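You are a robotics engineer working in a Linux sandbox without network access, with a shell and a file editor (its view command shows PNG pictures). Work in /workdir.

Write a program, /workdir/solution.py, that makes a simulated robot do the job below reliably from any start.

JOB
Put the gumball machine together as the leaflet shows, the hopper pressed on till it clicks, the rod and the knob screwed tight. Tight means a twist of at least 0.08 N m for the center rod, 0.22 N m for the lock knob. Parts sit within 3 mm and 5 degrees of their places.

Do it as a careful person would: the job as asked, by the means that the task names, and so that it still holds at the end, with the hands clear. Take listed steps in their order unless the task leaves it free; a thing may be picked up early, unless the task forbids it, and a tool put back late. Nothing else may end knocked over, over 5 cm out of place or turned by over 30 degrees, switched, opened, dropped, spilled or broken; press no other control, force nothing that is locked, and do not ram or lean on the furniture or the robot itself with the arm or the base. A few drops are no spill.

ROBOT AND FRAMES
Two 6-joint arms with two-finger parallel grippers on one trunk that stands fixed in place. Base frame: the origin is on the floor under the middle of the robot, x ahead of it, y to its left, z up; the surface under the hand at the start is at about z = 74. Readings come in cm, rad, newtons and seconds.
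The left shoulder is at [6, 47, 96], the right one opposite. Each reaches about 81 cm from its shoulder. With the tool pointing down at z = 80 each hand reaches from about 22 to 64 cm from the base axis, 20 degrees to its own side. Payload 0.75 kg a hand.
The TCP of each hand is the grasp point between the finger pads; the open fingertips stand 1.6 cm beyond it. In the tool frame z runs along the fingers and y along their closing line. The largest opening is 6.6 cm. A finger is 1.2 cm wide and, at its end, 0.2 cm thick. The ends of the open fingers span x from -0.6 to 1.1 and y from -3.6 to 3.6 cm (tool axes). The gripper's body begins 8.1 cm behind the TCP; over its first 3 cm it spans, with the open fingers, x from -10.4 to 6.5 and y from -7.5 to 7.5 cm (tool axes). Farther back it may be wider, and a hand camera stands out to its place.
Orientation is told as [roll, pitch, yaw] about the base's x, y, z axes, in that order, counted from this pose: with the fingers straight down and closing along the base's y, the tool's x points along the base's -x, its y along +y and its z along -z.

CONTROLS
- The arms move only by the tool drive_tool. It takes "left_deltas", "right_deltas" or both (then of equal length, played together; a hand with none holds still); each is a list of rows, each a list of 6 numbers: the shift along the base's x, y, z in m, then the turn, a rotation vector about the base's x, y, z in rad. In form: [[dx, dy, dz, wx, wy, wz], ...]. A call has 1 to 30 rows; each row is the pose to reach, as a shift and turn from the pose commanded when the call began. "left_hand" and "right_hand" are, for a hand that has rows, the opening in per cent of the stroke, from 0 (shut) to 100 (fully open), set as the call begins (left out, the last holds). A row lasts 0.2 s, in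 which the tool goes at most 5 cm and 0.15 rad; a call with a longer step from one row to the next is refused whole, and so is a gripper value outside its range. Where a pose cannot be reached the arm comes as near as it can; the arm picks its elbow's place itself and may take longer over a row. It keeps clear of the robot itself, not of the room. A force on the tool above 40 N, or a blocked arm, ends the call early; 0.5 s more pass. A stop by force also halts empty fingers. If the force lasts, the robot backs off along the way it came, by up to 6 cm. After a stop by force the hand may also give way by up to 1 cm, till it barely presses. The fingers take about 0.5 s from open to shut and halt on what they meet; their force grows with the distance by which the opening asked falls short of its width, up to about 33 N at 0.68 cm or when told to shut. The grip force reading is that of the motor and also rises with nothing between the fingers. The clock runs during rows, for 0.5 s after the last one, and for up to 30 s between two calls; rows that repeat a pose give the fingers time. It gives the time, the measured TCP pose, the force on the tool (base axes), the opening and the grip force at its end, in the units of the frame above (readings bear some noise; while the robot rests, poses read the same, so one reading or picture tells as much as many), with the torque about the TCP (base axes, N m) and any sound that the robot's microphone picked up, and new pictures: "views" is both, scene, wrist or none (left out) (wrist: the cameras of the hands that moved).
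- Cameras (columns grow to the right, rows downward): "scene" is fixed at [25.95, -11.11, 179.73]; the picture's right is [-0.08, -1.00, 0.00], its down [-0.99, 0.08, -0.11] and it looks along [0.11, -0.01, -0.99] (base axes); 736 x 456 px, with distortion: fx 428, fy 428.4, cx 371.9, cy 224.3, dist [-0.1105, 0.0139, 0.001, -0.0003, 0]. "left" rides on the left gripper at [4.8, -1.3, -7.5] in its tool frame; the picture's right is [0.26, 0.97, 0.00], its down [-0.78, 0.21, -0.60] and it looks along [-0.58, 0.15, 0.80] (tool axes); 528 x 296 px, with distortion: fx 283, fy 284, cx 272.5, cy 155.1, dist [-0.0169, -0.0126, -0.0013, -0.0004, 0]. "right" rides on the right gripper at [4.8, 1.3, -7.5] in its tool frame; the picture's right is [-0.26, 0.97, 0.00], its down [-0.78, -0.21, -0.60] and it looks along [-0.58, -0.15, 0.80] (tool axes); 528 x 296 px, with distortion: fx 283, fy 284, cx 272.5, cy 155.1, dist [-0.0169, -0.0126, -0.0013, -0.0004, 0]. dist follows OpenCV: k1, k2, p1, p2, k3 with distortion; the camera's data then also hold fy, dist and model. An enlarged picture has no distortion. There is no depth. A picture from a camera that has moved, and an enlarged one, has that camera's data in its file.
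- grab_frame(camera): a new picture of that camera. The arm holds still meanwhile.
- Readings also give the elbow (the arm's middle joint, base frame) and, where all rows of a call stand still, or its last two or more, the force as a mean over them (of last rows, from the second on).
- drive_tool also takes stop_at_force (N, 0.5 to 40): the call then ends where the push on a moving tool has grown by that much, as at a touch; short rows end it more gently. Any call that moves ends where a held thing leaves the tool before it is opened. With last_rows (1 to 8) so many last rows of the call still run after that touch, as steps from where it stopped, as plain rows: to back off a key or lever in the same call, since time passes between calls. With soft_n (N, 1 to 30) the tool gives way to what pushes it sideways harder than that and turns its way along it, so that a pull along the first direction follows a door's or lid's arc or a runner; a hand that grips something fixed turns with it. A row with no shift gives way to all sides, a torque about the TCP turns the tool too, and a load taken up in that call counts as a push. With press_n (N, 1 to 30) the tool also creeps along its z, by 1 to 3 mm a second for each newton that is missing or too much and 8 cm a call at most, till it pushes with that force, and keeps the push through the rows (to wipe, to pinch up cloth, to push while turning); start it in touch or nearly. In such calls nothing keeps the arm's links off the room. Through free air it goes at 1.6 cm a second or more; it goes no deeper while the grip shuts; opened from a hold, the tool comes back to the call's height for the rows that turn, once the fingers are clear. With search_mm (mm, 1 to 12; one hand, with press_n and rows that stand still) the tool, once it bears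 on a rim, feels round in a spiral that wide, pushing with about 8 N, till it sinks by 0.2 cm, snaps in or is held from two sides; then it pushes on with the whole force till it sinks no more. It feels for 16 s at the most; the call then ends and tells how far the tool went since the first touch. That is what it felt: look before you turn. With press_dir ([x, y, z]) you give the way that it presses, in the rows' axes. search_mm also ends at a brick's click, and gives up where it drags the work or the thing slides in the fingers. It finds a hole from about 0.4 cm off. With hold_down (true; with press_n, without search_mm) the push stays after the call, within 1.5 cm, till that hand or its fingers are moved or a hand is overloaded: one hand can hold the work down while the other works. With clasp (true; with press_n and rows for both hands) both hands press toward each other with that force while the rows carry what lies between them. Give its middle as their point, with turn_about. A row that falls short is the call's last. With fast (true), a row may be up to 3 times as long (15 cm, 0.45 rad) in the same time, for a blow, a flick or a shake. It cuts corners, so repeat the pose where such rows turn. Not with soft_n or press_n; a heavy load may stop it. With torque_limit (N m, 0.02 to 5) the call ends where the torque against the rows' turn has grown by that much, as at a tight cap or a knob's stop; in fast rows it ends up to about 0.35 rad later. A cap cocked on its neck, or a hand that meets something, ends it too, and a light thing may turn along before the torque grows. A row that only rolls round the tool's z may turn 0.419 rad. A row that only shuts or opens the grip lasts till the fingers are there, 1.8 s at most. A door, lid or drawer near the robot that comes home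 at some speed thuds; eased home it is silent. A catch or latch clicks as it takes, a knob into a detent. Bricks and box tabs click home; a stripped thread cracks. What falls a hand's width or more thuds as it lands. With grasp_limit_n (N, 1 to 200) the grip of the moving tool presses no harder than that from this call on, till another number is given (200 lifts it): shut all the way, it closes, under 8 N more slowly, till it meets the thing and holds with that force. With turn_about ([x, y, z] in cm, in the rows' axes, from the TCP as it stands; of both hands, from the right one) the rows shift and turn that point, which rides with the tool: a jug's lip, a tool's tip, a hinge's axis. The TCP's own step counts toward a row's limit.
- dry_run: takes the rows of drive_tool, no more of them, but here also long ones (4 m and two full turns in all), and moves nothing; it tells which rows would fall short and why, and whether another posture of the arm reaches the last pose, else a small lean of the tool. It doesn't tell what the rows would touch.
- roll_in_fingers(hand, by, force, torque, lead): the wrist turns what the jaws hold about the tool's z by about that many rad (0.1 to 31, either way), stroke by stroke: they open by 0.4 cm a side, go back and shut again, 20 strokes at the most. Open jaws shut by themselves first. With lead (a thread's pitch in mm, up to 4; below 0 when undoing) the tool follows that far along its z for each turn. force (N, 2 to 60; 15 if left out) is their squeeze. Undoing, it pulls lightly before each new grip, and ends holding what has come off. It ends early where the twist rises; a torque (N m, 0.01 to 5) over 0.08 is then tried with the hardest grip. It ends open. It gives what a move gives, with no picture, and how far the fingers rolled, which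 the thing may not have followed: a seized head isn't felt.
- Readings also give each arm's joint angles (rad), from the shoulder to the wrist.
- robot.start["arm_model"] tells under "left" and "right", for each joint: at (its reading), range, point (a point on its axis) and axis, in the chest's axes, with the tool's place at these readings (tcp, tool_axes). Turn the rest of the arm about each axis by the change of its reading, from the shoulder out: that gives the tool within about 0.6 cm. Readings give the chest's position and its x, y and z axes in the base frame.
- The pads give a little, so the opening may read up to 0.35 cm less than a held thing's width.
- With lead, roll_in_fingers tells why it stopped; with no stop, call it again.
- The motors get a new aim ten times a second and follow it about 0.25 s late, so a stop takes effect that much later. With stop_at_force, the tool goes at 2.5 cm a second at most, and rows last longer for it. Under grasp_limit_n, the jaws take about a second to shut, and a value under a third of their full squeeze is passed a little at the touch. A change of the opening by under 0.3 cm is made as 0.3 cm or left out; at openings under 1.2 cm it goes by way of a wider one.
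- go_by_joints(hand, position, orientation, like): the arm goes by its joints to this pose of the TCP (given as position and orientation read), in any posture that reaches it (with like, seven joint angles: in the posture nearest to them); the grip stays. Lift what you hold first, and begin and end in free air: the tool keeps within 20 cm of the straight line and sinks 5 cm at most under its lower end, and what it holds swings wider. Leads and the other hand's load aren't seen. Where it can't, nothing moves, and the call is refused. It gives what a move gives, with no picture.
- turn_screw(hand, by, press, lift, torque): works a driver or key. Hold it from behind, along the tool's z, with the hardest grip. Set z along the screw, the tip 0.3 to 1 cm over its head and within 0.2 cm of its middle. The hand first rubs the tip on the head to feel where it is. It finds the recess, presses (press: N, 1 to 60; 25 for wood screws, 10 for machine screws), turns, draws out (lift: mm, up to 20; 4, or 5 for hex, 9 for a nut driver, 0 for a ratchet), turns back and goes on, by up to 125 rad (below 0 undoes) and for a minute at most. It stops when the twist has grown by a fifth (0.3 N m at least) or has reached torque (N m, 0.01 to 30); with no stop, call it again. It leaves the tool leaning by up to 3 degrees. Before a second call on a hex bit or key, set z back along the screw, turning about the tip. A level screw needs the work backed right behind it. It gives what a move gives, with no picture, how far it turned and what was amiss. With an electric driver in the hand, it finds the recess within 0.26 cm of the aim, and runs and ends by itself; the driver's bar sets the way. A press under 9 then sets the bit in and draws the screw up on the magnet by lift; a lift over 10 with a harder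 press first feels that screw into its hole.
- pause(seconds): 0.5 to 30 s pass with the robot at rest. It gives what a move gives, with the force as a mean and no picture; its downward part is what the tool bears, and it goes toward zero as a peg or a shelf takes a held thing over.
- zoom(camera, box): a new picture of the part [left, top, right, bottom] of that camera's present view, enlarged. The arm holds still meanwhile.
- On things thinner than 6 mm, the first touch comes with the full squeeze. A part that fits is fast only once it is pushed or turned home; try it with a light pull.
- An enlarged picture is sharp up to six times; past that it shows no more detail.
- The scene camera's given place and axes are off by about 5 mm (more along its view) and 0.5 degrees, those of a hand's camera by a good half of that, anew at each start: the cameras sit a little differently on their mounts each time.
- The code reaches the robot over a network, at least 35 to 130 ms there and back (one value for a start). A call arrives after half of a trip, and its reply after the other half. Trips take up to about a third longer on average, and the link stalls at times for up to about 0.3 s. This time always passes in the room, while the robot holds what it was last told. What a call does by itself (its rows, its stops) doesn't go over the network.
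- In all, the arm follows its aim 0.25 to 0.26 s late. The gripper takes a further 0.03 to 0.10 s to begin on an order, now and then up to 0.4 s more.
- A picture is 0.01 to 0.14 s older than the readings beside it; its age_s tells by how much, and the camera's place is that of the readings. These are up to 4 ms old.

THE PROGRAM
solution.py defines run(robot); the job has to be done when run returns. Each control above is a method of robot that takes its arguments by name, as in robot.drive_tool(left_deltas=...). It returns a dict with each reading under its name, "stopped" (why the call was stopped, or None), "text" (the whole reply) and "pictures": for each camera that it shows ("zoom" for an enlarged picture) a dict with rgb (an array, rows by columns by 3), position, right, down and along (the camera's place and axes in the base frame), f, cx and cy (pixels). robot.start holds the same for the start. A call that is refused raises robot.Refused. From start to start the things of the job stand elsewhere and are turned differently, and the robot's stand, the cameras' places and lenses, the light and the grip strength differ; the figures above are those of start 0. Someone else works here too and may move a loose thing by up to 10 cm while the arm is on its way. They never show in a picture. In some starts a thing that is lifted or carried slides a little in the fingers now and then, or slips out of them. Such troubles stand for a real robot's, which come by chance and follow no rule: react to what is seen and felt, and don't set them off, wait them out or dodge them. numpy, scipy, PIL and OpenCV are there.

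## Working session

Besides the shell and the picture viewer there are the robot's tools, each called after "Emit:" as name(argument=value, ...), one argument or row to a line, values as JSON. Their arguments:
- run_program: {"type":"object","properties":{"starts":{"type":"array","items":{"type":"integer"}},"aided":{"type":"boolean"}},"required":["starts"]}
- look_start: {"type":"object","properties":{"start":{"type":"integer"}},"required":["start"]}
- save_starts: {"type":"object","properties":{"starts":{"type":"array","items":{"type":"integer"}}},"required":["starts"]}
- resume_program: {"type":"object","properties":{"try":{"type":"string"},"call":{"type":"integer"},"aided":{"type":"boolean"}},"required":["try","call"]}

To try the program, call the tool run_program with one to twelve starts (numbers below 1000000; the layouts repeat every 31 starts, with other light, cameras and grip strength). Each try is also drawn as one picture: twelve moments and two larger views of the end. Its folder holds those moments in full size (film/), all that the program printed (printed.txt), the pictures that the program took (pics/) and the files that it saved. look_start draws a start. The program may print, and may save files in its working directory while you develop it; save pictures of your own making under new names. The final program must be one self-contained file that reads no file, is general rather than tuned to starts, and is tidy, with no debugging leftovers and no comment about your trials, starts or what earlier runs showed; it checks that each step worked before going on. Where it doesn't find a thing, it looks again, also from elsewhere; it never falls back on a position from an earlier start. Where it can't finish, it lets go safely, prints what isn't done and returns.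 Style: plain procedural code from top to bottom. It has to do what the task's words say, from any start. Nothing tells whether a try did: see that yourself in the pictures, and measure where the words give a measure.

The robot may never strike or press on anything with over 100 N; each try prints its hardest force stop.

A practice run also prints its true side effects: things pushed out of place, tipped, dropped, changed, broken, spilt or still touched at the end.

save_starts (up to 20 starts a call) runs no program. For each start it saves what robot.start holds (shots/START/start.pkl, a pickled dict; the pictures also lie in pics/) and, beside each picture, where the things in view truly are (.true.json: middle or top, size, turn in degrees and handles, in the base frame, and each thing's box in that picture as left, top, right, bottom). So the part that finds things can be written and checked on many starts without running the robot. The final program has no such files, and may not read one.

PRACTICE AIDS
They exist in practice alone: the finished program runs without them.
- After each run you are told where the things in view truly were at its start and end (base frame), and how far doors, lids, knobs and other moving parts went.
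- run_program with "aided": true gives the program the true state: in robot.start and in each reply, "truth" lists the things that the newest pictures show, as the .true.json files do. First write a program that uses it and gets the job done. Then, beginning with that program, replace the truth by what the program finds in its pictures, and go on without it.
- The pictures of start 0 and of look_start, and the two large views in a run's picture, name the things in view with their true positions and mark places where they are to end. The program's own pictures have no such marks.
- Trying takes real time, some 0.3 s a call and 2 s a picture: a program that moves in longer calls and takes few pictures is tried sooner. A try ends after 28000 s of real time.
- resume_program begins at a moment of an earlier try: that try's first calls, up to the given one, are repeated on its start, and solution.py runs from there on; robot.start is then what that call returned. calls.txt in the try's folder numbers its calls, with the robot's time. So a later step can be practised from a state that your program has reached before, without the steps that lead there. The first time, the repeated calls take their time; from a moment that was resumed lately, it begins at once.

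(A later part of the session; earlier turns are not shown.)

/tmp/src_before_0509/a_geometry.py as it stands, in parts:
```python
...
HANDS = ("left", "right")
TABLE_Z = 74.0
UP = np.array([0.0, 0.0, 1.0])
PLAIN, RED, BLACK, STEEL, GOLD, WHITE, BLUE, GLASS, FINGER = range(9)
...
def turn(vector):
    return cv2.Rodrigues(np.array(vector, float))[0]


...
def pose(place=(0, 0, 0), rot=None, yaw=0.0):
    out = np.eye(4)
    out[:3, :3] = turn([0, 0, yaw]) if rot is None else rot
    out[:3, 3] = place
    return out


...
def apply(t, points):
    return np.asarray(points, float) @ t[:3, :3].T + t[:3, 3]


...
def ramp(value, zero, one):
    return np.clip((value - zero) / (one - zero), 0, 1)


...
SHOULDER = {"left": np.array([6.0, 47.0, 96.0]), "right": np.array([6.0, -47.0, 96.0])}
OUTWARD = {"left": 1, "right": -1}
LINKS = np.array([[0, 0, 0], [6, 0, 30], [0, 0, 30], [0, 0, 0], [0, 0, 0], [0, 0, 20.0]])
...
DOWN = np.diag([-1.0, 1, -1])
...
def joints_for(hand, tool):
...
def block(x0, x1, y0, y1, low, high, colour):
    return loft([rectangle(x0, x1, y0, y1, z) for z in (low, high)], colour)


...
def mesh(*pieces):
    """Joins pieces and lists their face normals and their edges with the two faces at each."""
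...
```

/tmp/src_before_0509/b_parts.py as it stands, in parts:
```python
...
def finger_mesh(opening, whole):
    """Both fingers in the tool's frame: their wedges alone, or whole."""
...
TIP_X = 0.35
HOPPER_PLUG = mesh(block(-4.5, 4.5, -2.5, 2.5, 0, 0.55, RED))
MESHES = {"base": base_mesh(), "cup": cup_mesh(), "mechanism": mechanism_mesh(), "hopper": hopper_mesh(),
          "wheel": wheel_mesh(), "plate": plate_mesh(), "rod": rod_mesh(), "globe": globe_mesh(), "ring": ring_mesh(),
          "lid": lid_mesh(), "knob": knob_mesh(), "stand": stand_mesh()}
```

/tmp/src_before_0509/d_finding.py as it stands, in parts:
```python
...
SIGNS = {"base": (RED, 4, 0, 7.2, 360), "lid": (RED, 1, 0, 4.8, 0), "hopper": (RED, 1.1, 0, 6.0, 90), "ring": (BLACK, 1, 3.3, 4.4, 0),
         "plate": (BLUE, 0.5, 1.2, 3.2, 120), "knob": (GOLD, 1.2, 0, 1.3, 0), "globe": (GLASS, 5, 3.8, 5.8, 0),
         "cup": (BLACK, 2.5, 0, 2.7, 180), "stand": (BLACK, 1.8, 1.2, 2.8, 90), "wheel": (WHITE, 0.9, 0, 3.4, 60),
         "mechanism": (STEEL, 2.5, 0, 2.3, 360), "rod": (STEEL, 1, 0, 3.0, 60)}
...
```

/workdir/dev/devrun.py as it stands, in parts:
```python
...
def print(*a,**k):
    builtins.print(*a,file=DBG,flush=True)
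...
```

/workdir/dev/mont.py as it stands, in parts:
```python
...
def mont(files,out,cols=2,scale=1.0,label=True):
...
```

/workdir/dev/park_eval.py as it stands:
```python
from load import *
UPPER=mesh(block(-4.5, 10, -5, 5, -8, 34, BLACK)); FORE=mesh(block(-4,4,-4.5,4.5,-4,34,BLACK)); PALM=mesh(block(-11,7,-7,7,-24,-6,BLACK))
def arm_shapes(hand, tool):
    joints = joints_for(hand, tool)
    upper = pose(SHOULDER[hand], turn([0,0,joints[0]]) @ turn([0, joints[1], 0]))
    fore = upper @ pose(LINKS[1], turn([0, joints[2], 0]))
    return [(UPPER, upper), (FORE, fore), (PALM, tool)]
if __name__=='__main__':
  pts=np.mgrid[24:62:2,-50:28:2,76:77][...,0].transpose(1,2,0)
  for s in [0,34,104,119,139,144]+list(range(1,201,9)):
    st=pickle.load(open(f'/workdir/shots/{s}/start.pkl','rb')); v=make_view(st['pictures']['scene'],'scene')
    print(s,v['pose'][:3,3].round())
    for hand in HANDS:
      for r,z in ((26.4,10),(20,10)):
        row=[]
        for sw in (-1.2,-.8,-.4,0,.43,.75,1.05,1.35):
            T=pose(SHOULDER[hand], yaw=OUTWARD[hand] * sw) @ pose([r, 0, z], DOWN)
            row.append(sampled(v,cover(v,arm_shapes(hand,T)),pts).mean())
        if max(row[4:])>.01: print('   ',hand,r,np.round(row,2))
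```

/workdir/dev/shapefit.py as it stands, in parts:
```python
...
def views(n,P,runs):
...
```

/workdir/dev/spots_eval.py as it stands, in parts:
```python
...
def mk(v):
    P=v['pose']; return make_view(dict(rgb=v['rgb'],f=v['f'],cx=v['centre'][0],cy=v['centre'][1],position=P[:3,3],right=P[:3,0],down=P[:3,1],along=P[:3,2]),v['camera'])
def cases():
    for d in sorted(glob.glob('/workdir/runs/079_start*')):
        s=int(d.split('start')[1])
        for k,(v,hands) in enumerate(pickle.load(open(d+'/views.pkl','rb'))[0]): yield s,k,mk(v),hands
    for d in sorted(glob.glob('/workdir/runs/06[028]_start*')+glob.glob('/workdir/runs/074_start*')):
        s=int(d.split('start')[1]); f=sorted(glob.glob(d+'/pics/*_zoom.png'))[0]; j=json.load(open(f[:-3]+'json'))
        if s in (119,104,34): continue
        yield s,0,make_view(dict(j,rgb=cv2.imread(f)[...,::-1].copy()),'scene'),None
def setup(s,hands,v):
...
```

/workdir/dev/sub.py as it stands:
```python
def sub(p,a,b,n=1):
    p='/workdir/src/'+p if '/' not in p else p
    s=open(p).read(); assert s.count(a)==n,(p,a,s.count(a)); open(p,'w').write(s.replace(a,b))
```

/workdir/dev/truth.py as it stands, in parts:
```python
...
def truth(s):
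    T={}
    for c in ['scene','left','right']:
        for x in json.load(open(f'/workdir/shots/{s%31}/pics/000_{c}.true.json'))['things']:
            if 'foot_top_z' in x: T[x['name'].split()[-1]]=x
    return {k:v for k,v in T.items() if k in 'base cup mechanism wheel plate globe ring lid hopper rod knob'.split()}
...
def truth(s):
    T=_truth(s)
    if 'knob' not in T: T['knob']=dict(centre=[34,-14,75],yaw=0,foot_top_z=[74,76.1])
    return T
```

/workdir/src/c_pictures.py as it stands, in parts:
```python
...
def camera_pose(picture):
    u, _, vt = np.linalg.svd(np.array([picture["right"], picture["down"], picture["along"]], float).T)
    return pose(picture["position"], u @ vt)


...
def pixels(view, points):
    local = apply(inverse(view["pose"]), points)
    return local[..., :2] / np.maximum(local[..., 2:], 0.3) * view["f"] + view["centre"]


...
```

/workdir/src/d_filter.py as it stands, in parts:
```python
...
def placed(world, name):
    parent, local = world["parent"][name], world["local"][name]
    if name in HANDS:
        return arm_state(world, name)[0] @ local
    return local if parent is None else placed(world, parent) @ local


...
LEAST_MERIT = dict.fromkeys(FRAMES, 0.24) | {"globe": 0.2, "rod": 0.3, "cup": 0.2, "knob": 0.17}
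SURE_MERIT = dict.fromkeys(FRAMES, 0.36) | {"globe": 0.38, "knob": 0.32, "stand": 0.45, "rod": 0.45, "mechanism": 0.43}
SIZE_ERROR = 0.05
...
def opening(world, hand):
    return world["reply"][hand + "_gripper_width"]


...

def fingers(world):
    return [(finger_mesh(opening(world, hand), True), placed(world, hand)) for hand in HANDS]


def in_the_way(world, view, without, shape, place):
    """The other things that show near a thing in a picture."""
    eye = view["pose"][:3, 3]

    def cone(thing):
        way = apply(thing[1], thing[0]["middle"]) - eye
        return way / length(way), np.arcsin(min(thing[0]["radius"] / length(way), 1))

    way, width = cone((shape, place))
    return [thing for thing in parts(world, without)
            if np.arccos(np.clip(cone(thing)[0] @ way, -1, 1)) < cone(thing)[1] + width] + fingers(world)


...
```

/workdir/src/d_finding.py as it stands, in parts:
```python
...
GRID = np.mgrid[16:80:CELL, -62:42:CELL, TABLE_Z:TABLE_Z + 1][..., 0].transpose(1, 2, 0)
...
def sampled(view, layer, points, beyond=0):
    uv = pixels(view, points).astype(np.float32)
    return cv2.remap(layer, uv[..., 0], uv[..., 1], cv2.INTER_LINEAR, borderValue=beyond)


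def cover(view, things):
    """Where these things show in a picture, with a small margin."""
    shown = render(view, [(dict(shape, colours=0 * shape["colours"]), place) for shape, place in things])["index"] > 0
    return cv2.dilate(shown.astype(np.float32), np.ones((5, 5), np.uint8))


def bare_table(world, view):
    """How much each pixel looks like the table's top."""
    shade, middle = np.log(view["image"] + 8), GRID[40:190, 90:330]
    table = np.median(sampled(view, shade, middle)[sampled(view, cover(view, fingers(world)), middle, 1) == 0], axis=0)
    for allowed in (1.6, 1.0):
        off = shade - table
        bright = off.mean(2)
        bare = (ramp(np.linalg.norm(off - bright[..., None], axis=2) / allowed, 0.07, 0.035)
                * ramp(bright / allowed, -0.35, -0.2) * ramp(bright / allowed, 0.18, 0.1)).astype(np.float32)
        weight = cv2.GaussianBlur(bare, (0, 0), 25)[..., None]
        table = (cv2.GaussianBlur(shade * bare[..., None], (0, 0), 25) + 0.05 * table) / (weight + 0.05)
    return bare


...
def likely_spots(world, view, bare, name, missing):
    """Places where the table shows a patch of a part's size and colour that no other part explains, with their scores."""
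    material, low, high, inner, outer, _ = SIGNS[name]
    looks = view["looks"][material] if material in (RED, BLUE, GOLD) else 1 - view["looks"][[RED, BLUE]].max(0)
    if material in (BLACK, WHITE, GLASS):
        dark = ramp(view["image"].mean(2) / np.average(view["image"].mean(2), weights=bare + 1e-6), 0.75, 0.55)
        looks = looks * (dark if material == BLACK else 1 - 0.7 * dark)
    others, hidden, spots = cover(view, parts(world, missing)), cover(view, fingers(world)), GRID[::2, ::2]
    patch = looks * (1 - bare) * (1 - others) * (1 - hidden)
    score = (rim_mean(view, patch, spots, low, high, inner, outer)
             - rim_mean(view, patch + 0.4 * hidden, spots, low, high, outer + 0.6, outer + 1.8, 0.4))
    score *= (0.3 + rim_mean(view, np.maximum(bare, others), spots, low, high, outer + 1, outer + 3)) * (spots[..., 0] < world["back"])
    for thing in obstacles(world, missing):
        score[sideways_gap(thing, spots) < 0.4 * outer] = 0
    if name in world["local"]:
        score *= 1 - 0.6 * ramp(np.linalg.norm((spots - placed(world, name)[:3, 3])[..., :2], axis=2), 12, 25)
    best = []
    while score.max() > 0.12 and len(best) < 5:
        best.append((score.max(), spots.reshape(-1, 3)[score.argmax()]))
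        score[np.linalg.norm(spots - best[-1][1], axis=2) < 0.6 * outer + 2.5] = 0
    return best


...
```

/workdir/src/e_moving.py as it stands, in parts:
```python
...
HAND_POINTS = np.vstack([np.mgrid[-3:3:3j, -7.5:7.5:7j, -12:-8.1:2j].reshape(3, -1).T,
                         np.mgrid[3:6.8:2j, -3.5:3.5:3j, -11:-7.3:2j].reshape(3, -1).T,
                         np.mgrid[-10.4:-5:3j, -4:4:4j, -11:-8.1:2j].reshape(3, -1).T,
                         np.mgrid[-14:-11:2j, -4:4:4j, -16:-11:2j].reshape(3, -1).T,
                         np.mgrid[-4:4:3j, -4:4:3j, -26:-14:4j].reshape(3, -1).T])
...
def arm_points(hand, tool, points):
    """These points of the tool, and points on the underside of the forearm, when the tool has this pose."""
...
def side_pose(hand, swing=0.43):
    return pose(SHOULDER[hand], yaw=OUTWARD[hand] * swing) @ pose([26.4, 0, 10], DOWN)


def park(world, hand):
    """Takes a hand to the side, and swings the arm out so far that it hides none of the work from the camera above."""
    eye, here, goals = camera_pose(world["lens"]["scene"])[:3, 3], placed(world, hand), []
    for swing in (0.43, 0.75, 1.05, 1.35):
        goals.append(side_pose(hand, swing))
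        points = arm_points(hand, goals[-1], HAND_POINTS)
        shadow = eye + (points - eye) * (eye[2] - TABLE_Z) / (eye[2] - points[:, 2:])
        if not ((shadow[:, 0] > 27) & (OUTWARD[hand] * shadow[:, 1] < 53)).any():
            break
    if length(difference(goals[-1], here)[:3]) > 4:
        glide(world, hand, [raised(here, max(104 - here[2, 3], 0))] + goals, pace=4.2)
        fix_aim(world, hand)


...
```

```bash
cd /workdir; ls shots | sort -n | tr '\n' ' '; cat > dev/park2.py <<'E'
from park_eval import *
from spots_eval import mk
pts=np.mgrid[24:62:2,-45:28:2,76:77][...,0].transpose(1,2,0); out=[]
for s in [34,104,119,139,144,145]:
    v0,hands=pickle.load(open(f'/workdir/runs/079_start{s}/views.pkl','rb'))[0][0]; v=mk(v0)
    c=np.maximum(*[cover(v,arm_shapes(h,hands[h][0])) for h in HANDS]); im=v['rgb'].copy(); im[...,1][c>0]+=60; out.append(im)
    print(s,v['pose'][:3,3].round(),hands['right'][0][:3,3])
    for hand in HANDS:
      for r,z in ((26.4,10),(20,10),(40,10),(20,0),(50,10)):
        row=[]
        for sw in (-1.2,-.8,-.4,0,.43,.75,1.05,1.35,1.7):
            T=pose(SHOULDER[hand], yaw=OUTWARD[hand] * sw) @ pose([r, 0, z], DOWN)
            row.append(sampled(v,cover(v,arm_shapes(hand,T)),pts).mean())
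        if max(row[4:])>.01: print('   ',hand,r,z,np.round(row,2))
mont(out,'/tmp/a.png',2,1)
E
dev/py dev/park2.py
```

```text
0 1 2 3 4 5 6 7 8 9 10 11 12 13 14 15 16 17 18 19 20 21 22 23 24 25 26 27 28 29 30 31 32 33 34 35 36 37 38 39 40 41 42 43 44 45 46 47 48 49 50 51 52 53 54 55 56 57 58 59 60 61 62 63 64 65 66 67 68 69 70 71 72 73 74 75 76 77 78 79 80 81 82 83 84 85 86 87 88 89 90 91 92 93 94 95 96 97 98 99 100 101 102 103 104 105 106 107 108 109 110 121 122 123 124 125 126 127 128 129 130 131 132 133 134 135 136 137 138 139 140 141 142 143 144 145 146 147 148 149 150 151 152 153 154 155 156 157 158 159 160 161 162 163 164 165 166 167 168 169 170 171 172 173 174 175 176 177 178 179 180 181 182 183 184 185 186 187 188 189 190 191 192 193 194 195 196 197 198 199 200 34 [ 12. -67. 159.] [ 19.26 -70.21 105.83]
    right 26.4 10 [0.11 0.45 0.67 0.63 0.44 0.21 0.03 0.   0.  ]
    right 20 10 [0.11 0.47 0.75 0.72 0.48 0.25 0.07 0.   0.  ]
    right 40 10 [0.05 0.38 0.56 0.5  0.39 0.15 0.02 0.   0.  ]
    right 20 0 [0.12 0.46 0.57 0.5  0.26 0.08 0.01 0.   0.  ]
    right 50 10 [0.05 0.4  0.51 0.46 0.27 0.09 0.01 0.   0.  ]
104 [-25. -57. 190.] [ 11.74 -72.95 105.9 ]
    right 26.4 10 [0.72 0.43 0.29 0.24 0.2  0.19 0.2  0.23 0.26]
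    right 20 10 [0.66 0.46 0.31 0.25 0.19 0.17 0.19 0.24 0.3 ]
    right 40 10 [0.67 0.42 0.27 0.24 0.17 0.13 0.1  0.08 0.06]
    right 20 0 [0.43 0.42 0.31 0.23 0.16 0.14 0.17 0.22 0.28]
    right 50 10 [0.53 0.36 0.25 0.19 0.09 0.03 0.01 0.   0.  ]
119 [  16. -118.  157.] [ 11.79 -73.11 105.95]
    right 26.4 10 [0.   0.   0.14 0.32 0.66 0.86 0.77 0.14 0.  ]
    right 20 10 [0.   0.03 0.18 0.41 0.57 0.64 0.49 0.06 0.  ]
    right 40 10 [0.   0.   0.02 0.05 0.38 0.82 0.92 0.2  0.  ]
    right 20 0 [0.02 0.17 0.4  0.6  0.71 0.58 0.28 0.01 0.  ]
    right 50 10 [0.   0.05 0.17 0.36 0.54 0.72 0.62 0.1  0.  ]
139 [  7. -80. 137.] [ 11.75 -73.18 105.95]
    right 26.4 10 [0.   0.02 0.11 0.16 0.37 0.75 1.   1.   0.22]
    right 20 10 [0.01 0.11 0.29 0.41 0.7  0.99 1.   1.   0.22]
    right 40 10 [0.02 0.14 0.28 0.36 0.43 0.65 0.95 1.   0.  ]
    right 20 0 [0.11 0.38 0.63 0.8  0.97 1.   0.86 0.43 0.  ]
    right 50 10 [0.04 0.25 0.52 0.7  0.83 0.96 1.   0.58 0.  ]
144 [  9. -86. 135.] [ 11.83 -72.93 106.07]
    right 26.4 10 [0.   0.   0.04 0.11 0.22 0.68 1.   1.   0.  ]
    right 20 10 [0.   0.   0.13 0.3  0.61 0.95 1.   0.99 0.  ]
    right 40 10 [0.   0.08 0.17 0.21 0.18 0.36 0.8  1.   0.  ]
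    right 20 0 [0.07 0.29 0.55 0.69 0.96 1.   0.99 0.58 0.  ]
    right 50 10 [0.02 0.17 0.4  0.59 0.72 0.84 0.99 0.7  0.  ]
145 [  8. -43. 183.] [ 29.84 -57.89 105.47]
```

View /tmp/a.png

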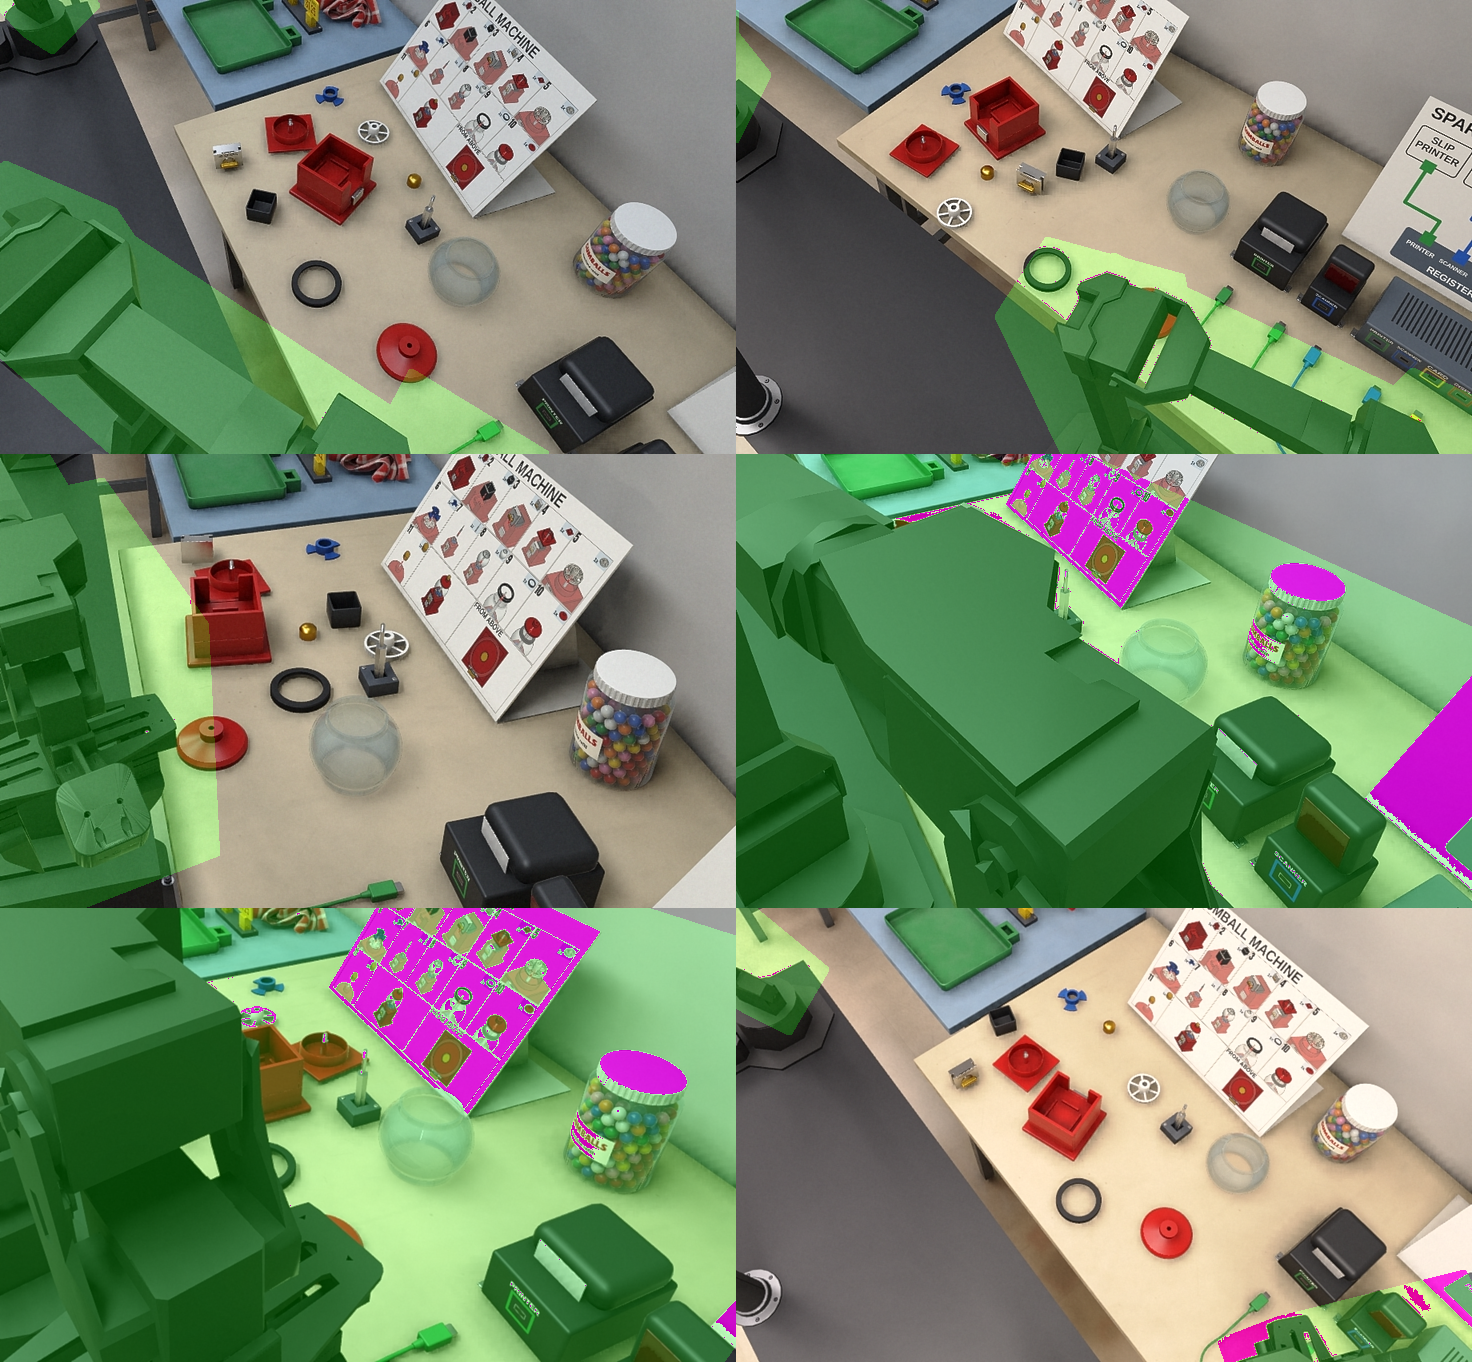

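```bash
cd /workdir; cat > /tmp/e.py <<'E'
from sub import sub
sub('d_filter.py','''def fingers(world):
    return [(finger_mesh(opening(world, hand), True), placed(world, hand)) for hand in HANDS]
''','''def arm_shapes(hand, tool):
    """Rough boxes round the links of an arm whose tool has this pose."""
    joints = joints_for(hand, tool)
    upper = pose(SHOULDER[hand], turn([0, 0, joints[0]]) @ turn([0, joints[1], 0]))
    return [(UPPER_ARM, upper), (FOREARM, upper @ pose(LINKS[1], turn([0, joints[2], 0]))), (PALM, tool)]


def robot_shapes(world, view):
    """What a picture can show of the robot."""
    shapes = [(finger_mesh(opening(world, hand), True), placed(world, hand)) for hand in HANDS]
    if view["camera"] == "scene":
        shapes += [shape for hand in HANDS for shape in arm_shapes(hand, placed(world, hand))]
    return shapes
''')
sub('d_filter.py',"cone(thing)[1] + width] + fingers(world)","cone(thing)[1] + width] + robot_shapes(world, view)")
sub('d_finding.py',"cover(view, fingers(world)), middle, 1)","cover(view, robot_shapes(world, view)), middle, 1)")
sub('d_finding.py',"cover(view, fingers(world)), GRID[::2, ::2]","cover(view, robot_shapes(world, view)), GRID[::2, ::2]")
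sub('b_parts.py','''HOPPER_PLUG =''','''UPPER_ARM = mesh(block(-3, 9, -3.8, 3.8, -8, 33, FINGER))
FOREARM = mesh(block(-3, 3, -3.8, 3.8, -3, 33, FINGER))
PALM = mesh(block(-10, 7, -7, 7, -23, -7, FINGER))
HOPPER_PLUG =''')
sub('e_moving.py','''    """Takes a hand to the side, and swings the arm out so far that it hides none of the work from the camera above."""
    eye, here, goals = camera_pose(world["lens"]["scene"])[:3, 3], placed(world, hand), []
    for swing in (0.43, 0.75, 1.05, 1.35):
        goals.append(side_pose(hand, swing))
        points = arm_points(hand, goals[-1], HAND_POINTS)
        shadow = eye + (points - eye) * (eye[2] - TABLE_Z) / (eye[2] - points[:, 2:])
        if not ((shadow[:, 0] > 27) & (OUTWARD[hand] * shadow[:, 1] < 53)).any():
            break
''','''    """Takes a hand to the side, with the arm swung to where it hides least of the work from the camera above."""
    lens, here = world["lens"]["scene"], placed(world, hand)
    view = dict(lens, pose=camera_pose(lens), centre=np.array([lens["cx"], lens["cy"]]))
    hidden = lambda swing: sampled(view, cover(view, arm_shapes(hand, side_pose(hand, swing))), GRID[30:190, 40:360]).mean()
    swing = min((0.43, 0.75, 1.05, 1.35, -0.5), key=lambda swing: hidden(swing) + 0.02 * abs(swing - 0.43))
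    goals = [side_pose(hand, step) for step in (0.43, 0.9) if step < swing] + [side_pose(hand, swing)]
''')
E
dev/py /tmp/e.py; sed -i 's/^UPPER=.*$//; /^def arm_shapes/,/return/d' dev/park_eval.py
cat > dev/park3.py <<'E'
from load import *
import collections
C=collections.Counter(); out=[]
for s in sorted(int(d.split('/')[-1]) for d in glob.glob('/workdir/shots/*')):
    lens=pickle.load(open(f'/workdir/shots/{s}/start.pkl','rb'))['pictures']['scene']; lens['size']=np.array(lens['rgb'].shape[1::-1])
    view = dict(lens, pose=camera_pose(lens), centre=np.array([lens["cx"], lens["cy"]]))
    for hand in HANDS:
        hidden = lambda swing: sampled(view, cover(view, arm_shapes(hand, side_pose(hand, swing))), GRID[30:190, 40:360]).mean()
        swing = min((0.43, 0.75, 1.05, 1.35, -0.5), key=lambda swing: hidden(swing) + 0.02 * abs(swing - 0.43))
        C[hand,swing]+=1
        if hidden(swing)>.01 or swing<0: print(s,hand,swing,round(hidden(swing),3),np.round(lens['position']))
print(C)
for s in range(31):
    t=truth(s); out.append(max(x['centre'][0] for x in t.values())-t['rod']['centre'][0])
print(np.round(out,1)); print([round(truth(s)['rod']['centre'][0]) for s in range(31)])
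E
dev/py dev/park3.py
```

```text
104 right 0.75 0.198 [-25. -57. 190.]
139 right -0.5 0.045 [  7. -80. 137.]
144 right -0.5 0.0 [  9. -86. 135.]
Counter({('left', 0.43): 191, ('right', 0.43): 182, ('right', 0.75): 6, ('right', -0.5): 2, ('right', 1.35): 1})
[ 7.5  2.1  8.7  5.3  7.6  8.1  2.7  7.2  5.5  1.5  6.9  0.1  5.7  0.   2.7  5.1  6.5  4.7  9.2  6.4  4.2  5.4 10.4  0.8  2.2  3.8  4.2  1.7  7.9  6.1  4.7]
[58, 58, 58, 58, 53, 58, 58, 58, 58, 58, 58, 58, 58, 53, 53, 53, 58, 53, 58, 58, 53, 58, 53, 58, 53, 63, 53, 58, 53, 58, 58]
```

```bash
cd /workdir; cat > dev/look2.py <<'E'
from spots_eval import *
out=[]
for s,k,v,hands in cases():
    for S,n in [(15,'knob'),(40,'globe'),(33,'mechanism')]:
      if s==S and k==0:
        w=setup(s,hands,v); bare=bare_table(w,v)
        im=v['rgb'].copy(); names=[n for n in SIGNS if n!='rod']; i=names.index(n)
        uv=pixels(v,apply(placed(w,n),MESHES[n]['middle'])); cv2.circle(im,tuple(uv.astype(int).tolist()),3,(0,255,0),-1)
        missing=names[i:]+['rod']*(i<=names.index('stand')); w['local']={a:b for a,b in w['local'].items() if a not in missing}
        for sc,p in likely_spots(w,v,bare,n,missing): cv2.putText(im,'%.2f'%sc,tuple(pixels(v,p).astype(int).tolist()),0,.5,(255,0,255))
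        out.append(np.hstack([im,np.dstack([bare*255]*3).astype(np.uint8)])); print(s)
cv2.imwrite('/tmp/a.png',np.vstack(out)[...,::-1])
E
dev/py dev/look2.py
```

```text
15
15
33
40
40
```

View /tmp/a.png

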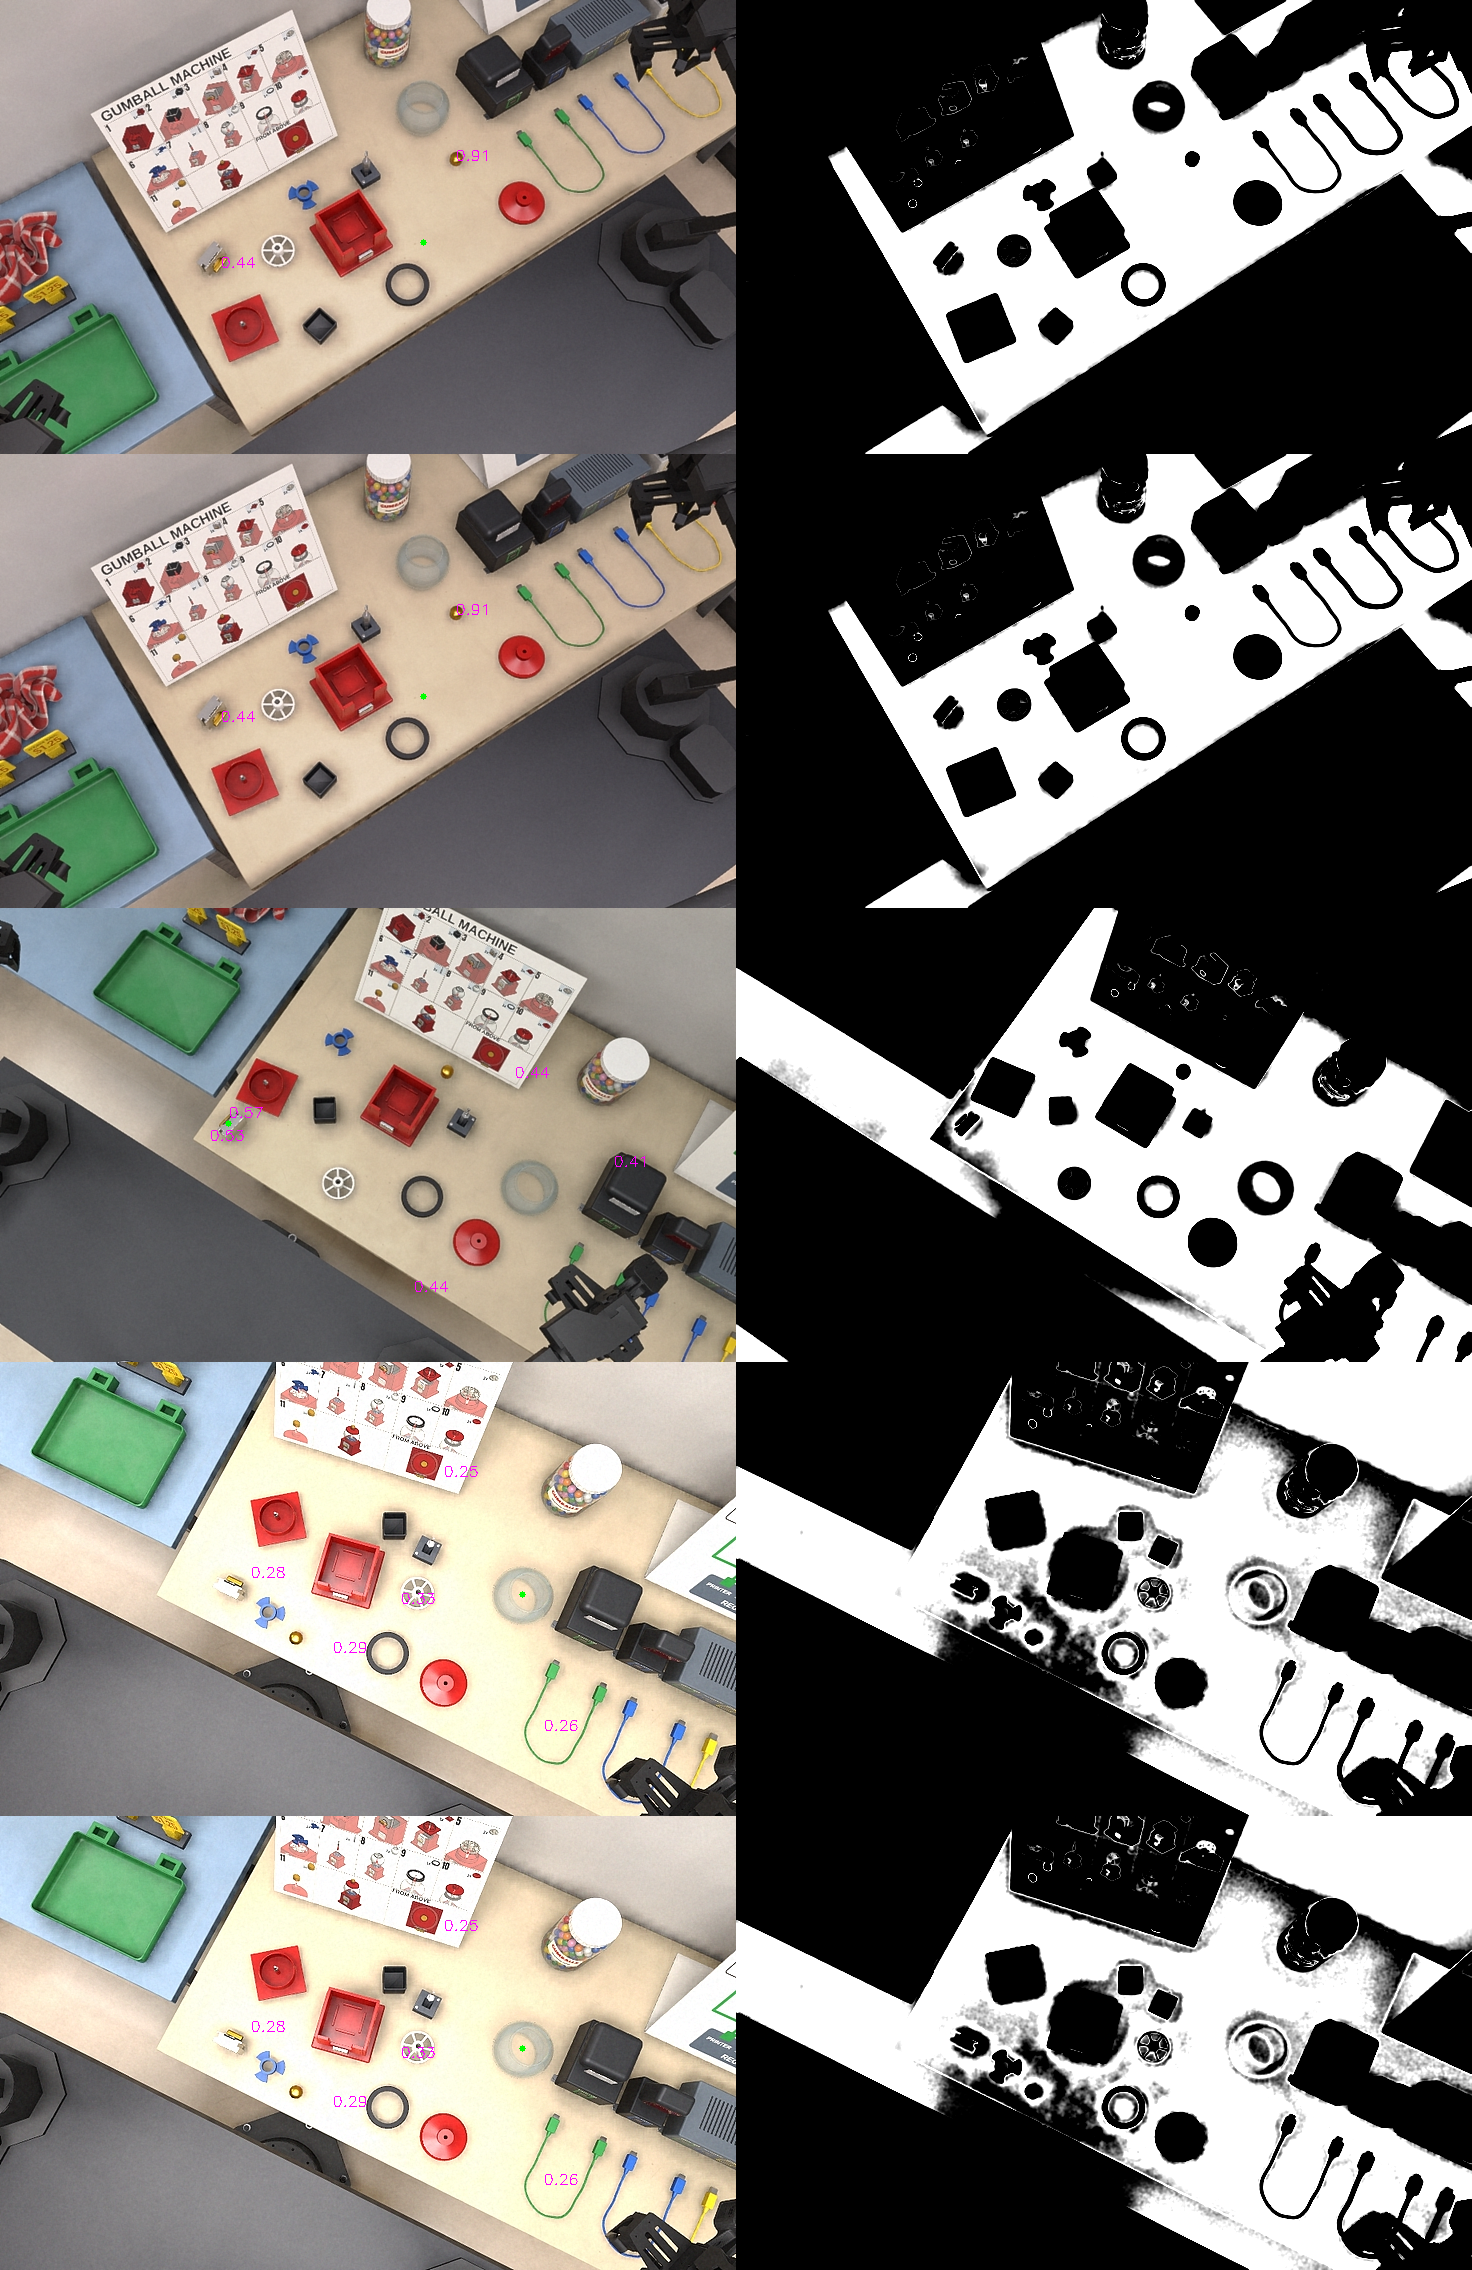

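```bash
cd /workdir; cat > dev/look2.py <<'E'
from spots2 import *
out=[]
for c in [('v','/workdir/runs/079_start139',4),('v','/workdir/runs/079_start145',4),('v','/workdir/runs/079_start119',0),('z','/workdir/runs/074_start40',0),('v','/workdir/runs/079_start2',1),('v','/workdir/runs/079_start9',4)]:
        s,k,v,hands=get(c); n='globe'
        w=setup(s,hands,v); bare=bare_table(w,v)
        im=v['rgb'].copy()
        uv=pixels(v,apply(placed(w,n),MESHES[n]['middle'])); cv2.circle(im,tuple(uv.astype(int).tolist()),3,(0,255,0),-1)
        missing=[n]; w['local']={a:b for a,b in w['local'].items() if a not in missing}
        for sc,p in likely_spots(w,v,bare,n,missing): cv2.putText(im,'%.2f'%sc,tuple(pixels(v,p+UP*4.8).astype(int).tolist()),0,.5,(255,0,255))
        sh=np.log(v['image']+8); cool=sh[...,2]-sh[...,0]; b=(bare>.5).astype(np.float32); cool=cool-(cv2.GaussianBlur(cool*b,(0,0),40)+.01*np.median(cool[b>0]))/(cv2.GaussianBlur(b,(0,0),40)+.01)
        g=lambda x:np.dstack([np.clip(x,0,1)*255]*3).astype(np.uint8)
        out.append(cv2.resize(np.hstack([im,g(bare),g(ramp(cool,.0,.1))]),(1500,290)))
cv2.imwrite('/tmp/a.png',np.vstack(out)[...,::-1])
E
dev/py dev/look2.py
```

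```text
(no output)
```

View /tmp/a.png

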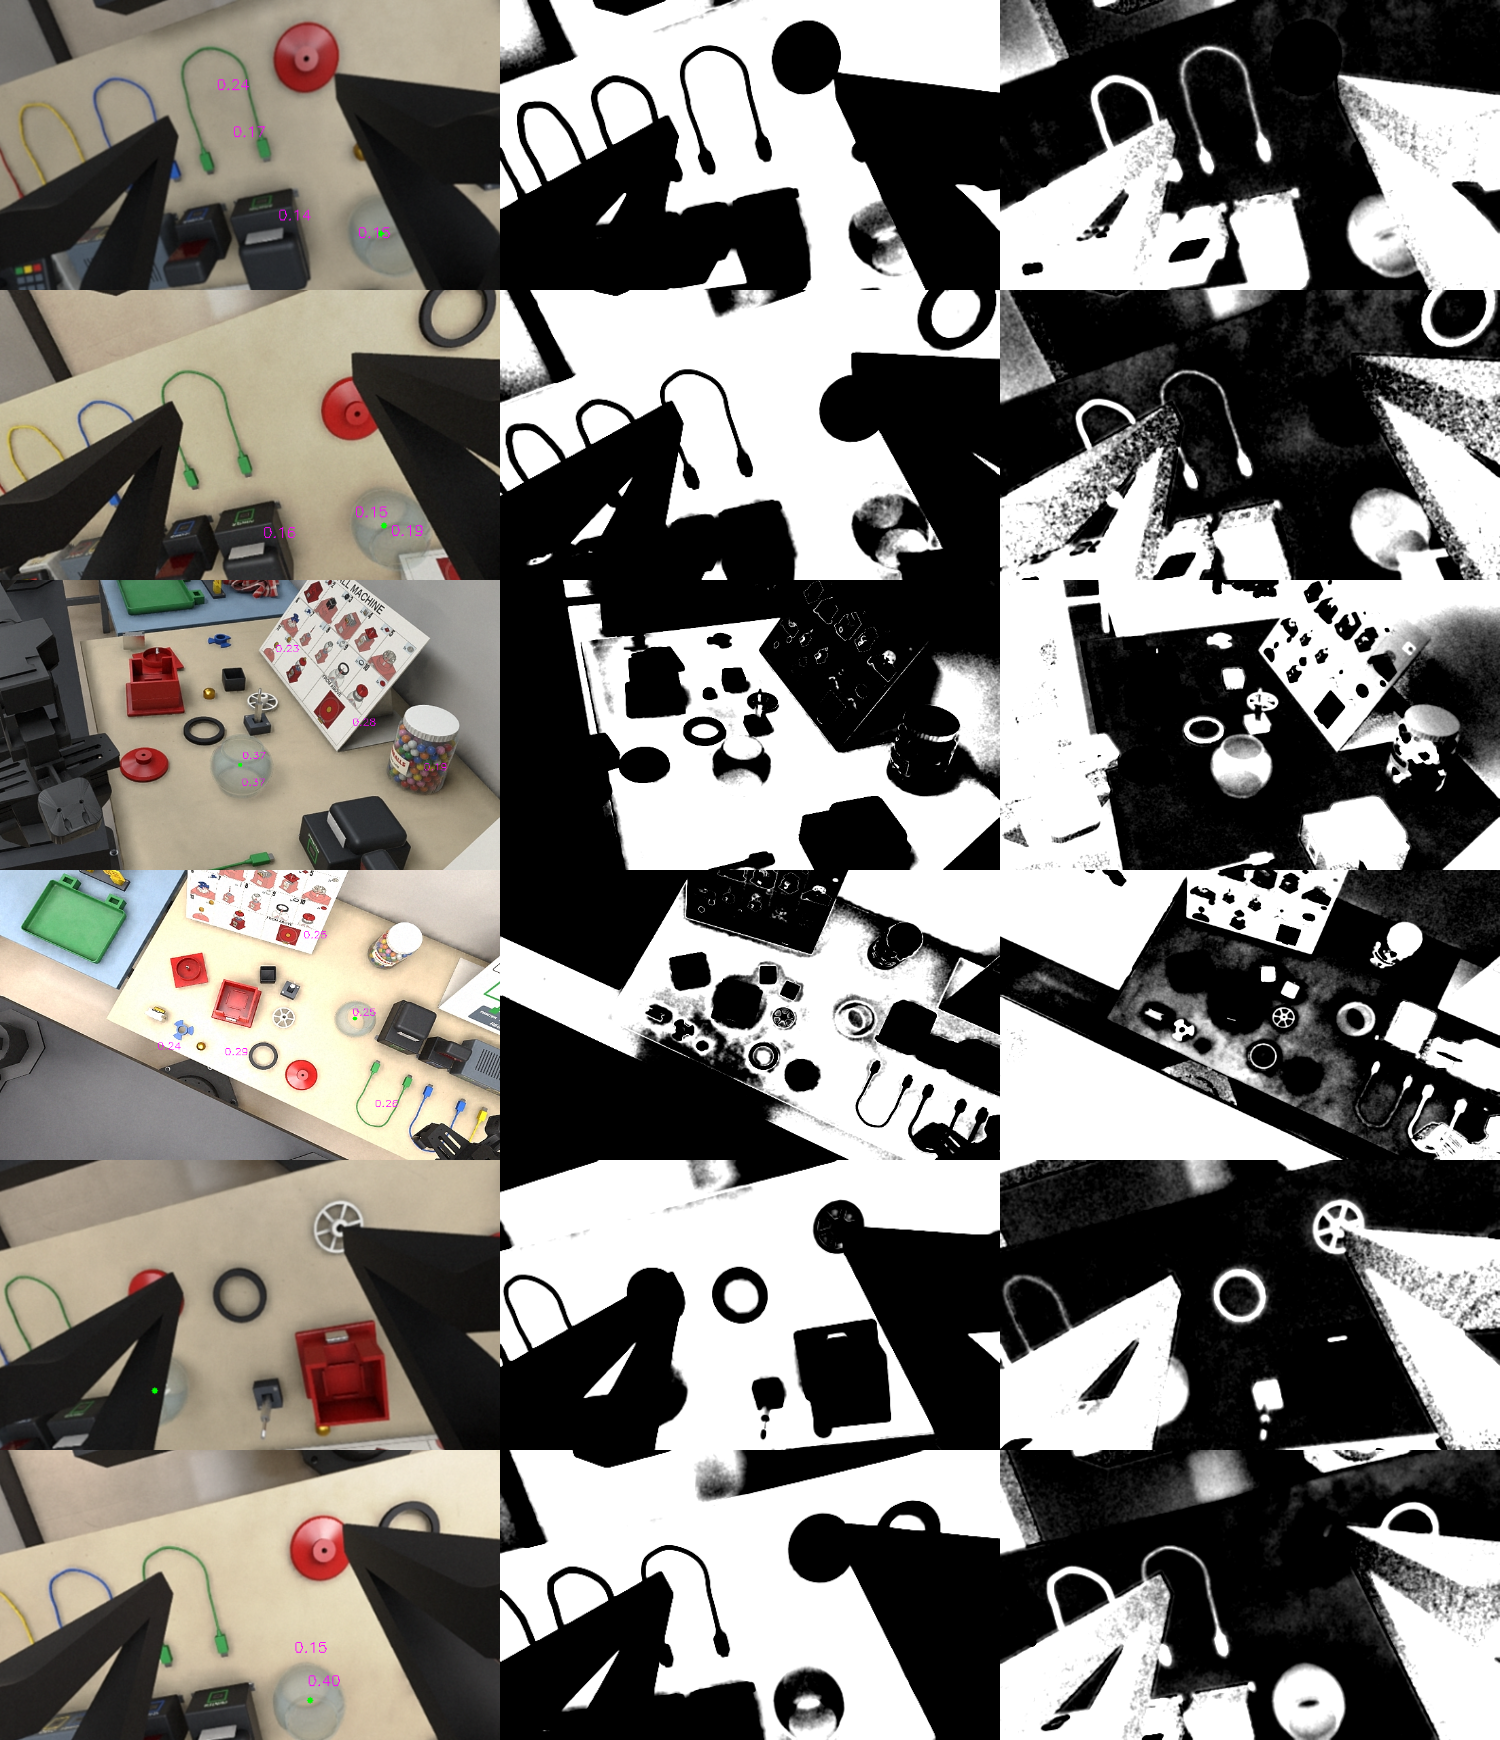

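```bash
cd /workdir; cat > /tmp/e.py <<'E'
from sub import sub
sub('d_finding.py','''    if material in (BLACK, WHITE, GLASS):
        dark = ramp(view["image"].mean(2) / np.average(view["image"].mean(2), weights=bare + 1e-6), 0.75, 0.55)
        looks = looks * (dark if material == BLACK else 1 - 0.7 * dark)
''','''    if material in (BLACK, WHITE, GLASS):
        dark = ramp(view["image"].mean(2) / np.average(view["image"].mean(2), weights=bare + 1e-6), 0.75, 0.55)
        looks = looks * (dark if material == BLACK else 1 - 0.7 * dark)
    if material == GLASS:
        cool = np.log(view["image"][..., 2] + 8) - np.log(view["image"][..., 0] + 8)
        cool -= cv2.GaussianBlur(cool * bare, (0, 0), 40) / cv2.GaussianBlur(bare + 1e-4, (0, 0), 40)
        bare = ramp(cool, 0.065, 0.025)
''')
E
dev/py /tmp/e.py; OMP_NUM_THREADS=1 OPENBLAS_NUM_THREADS=1 J=2 dev/py dev/spots2.py globe 2>/dev/null
```

```text
scene globe     n 46 first 46 top5 46 err 0.3 1.0 score 0.70 []
start globe     n 76 first 76 top5 76 err 0.3 1.1 score 0.55 []
hand globe     n 10 first 10 top5 10 err 0.6 1.4 score 0.31 []
38.02886343002319
```

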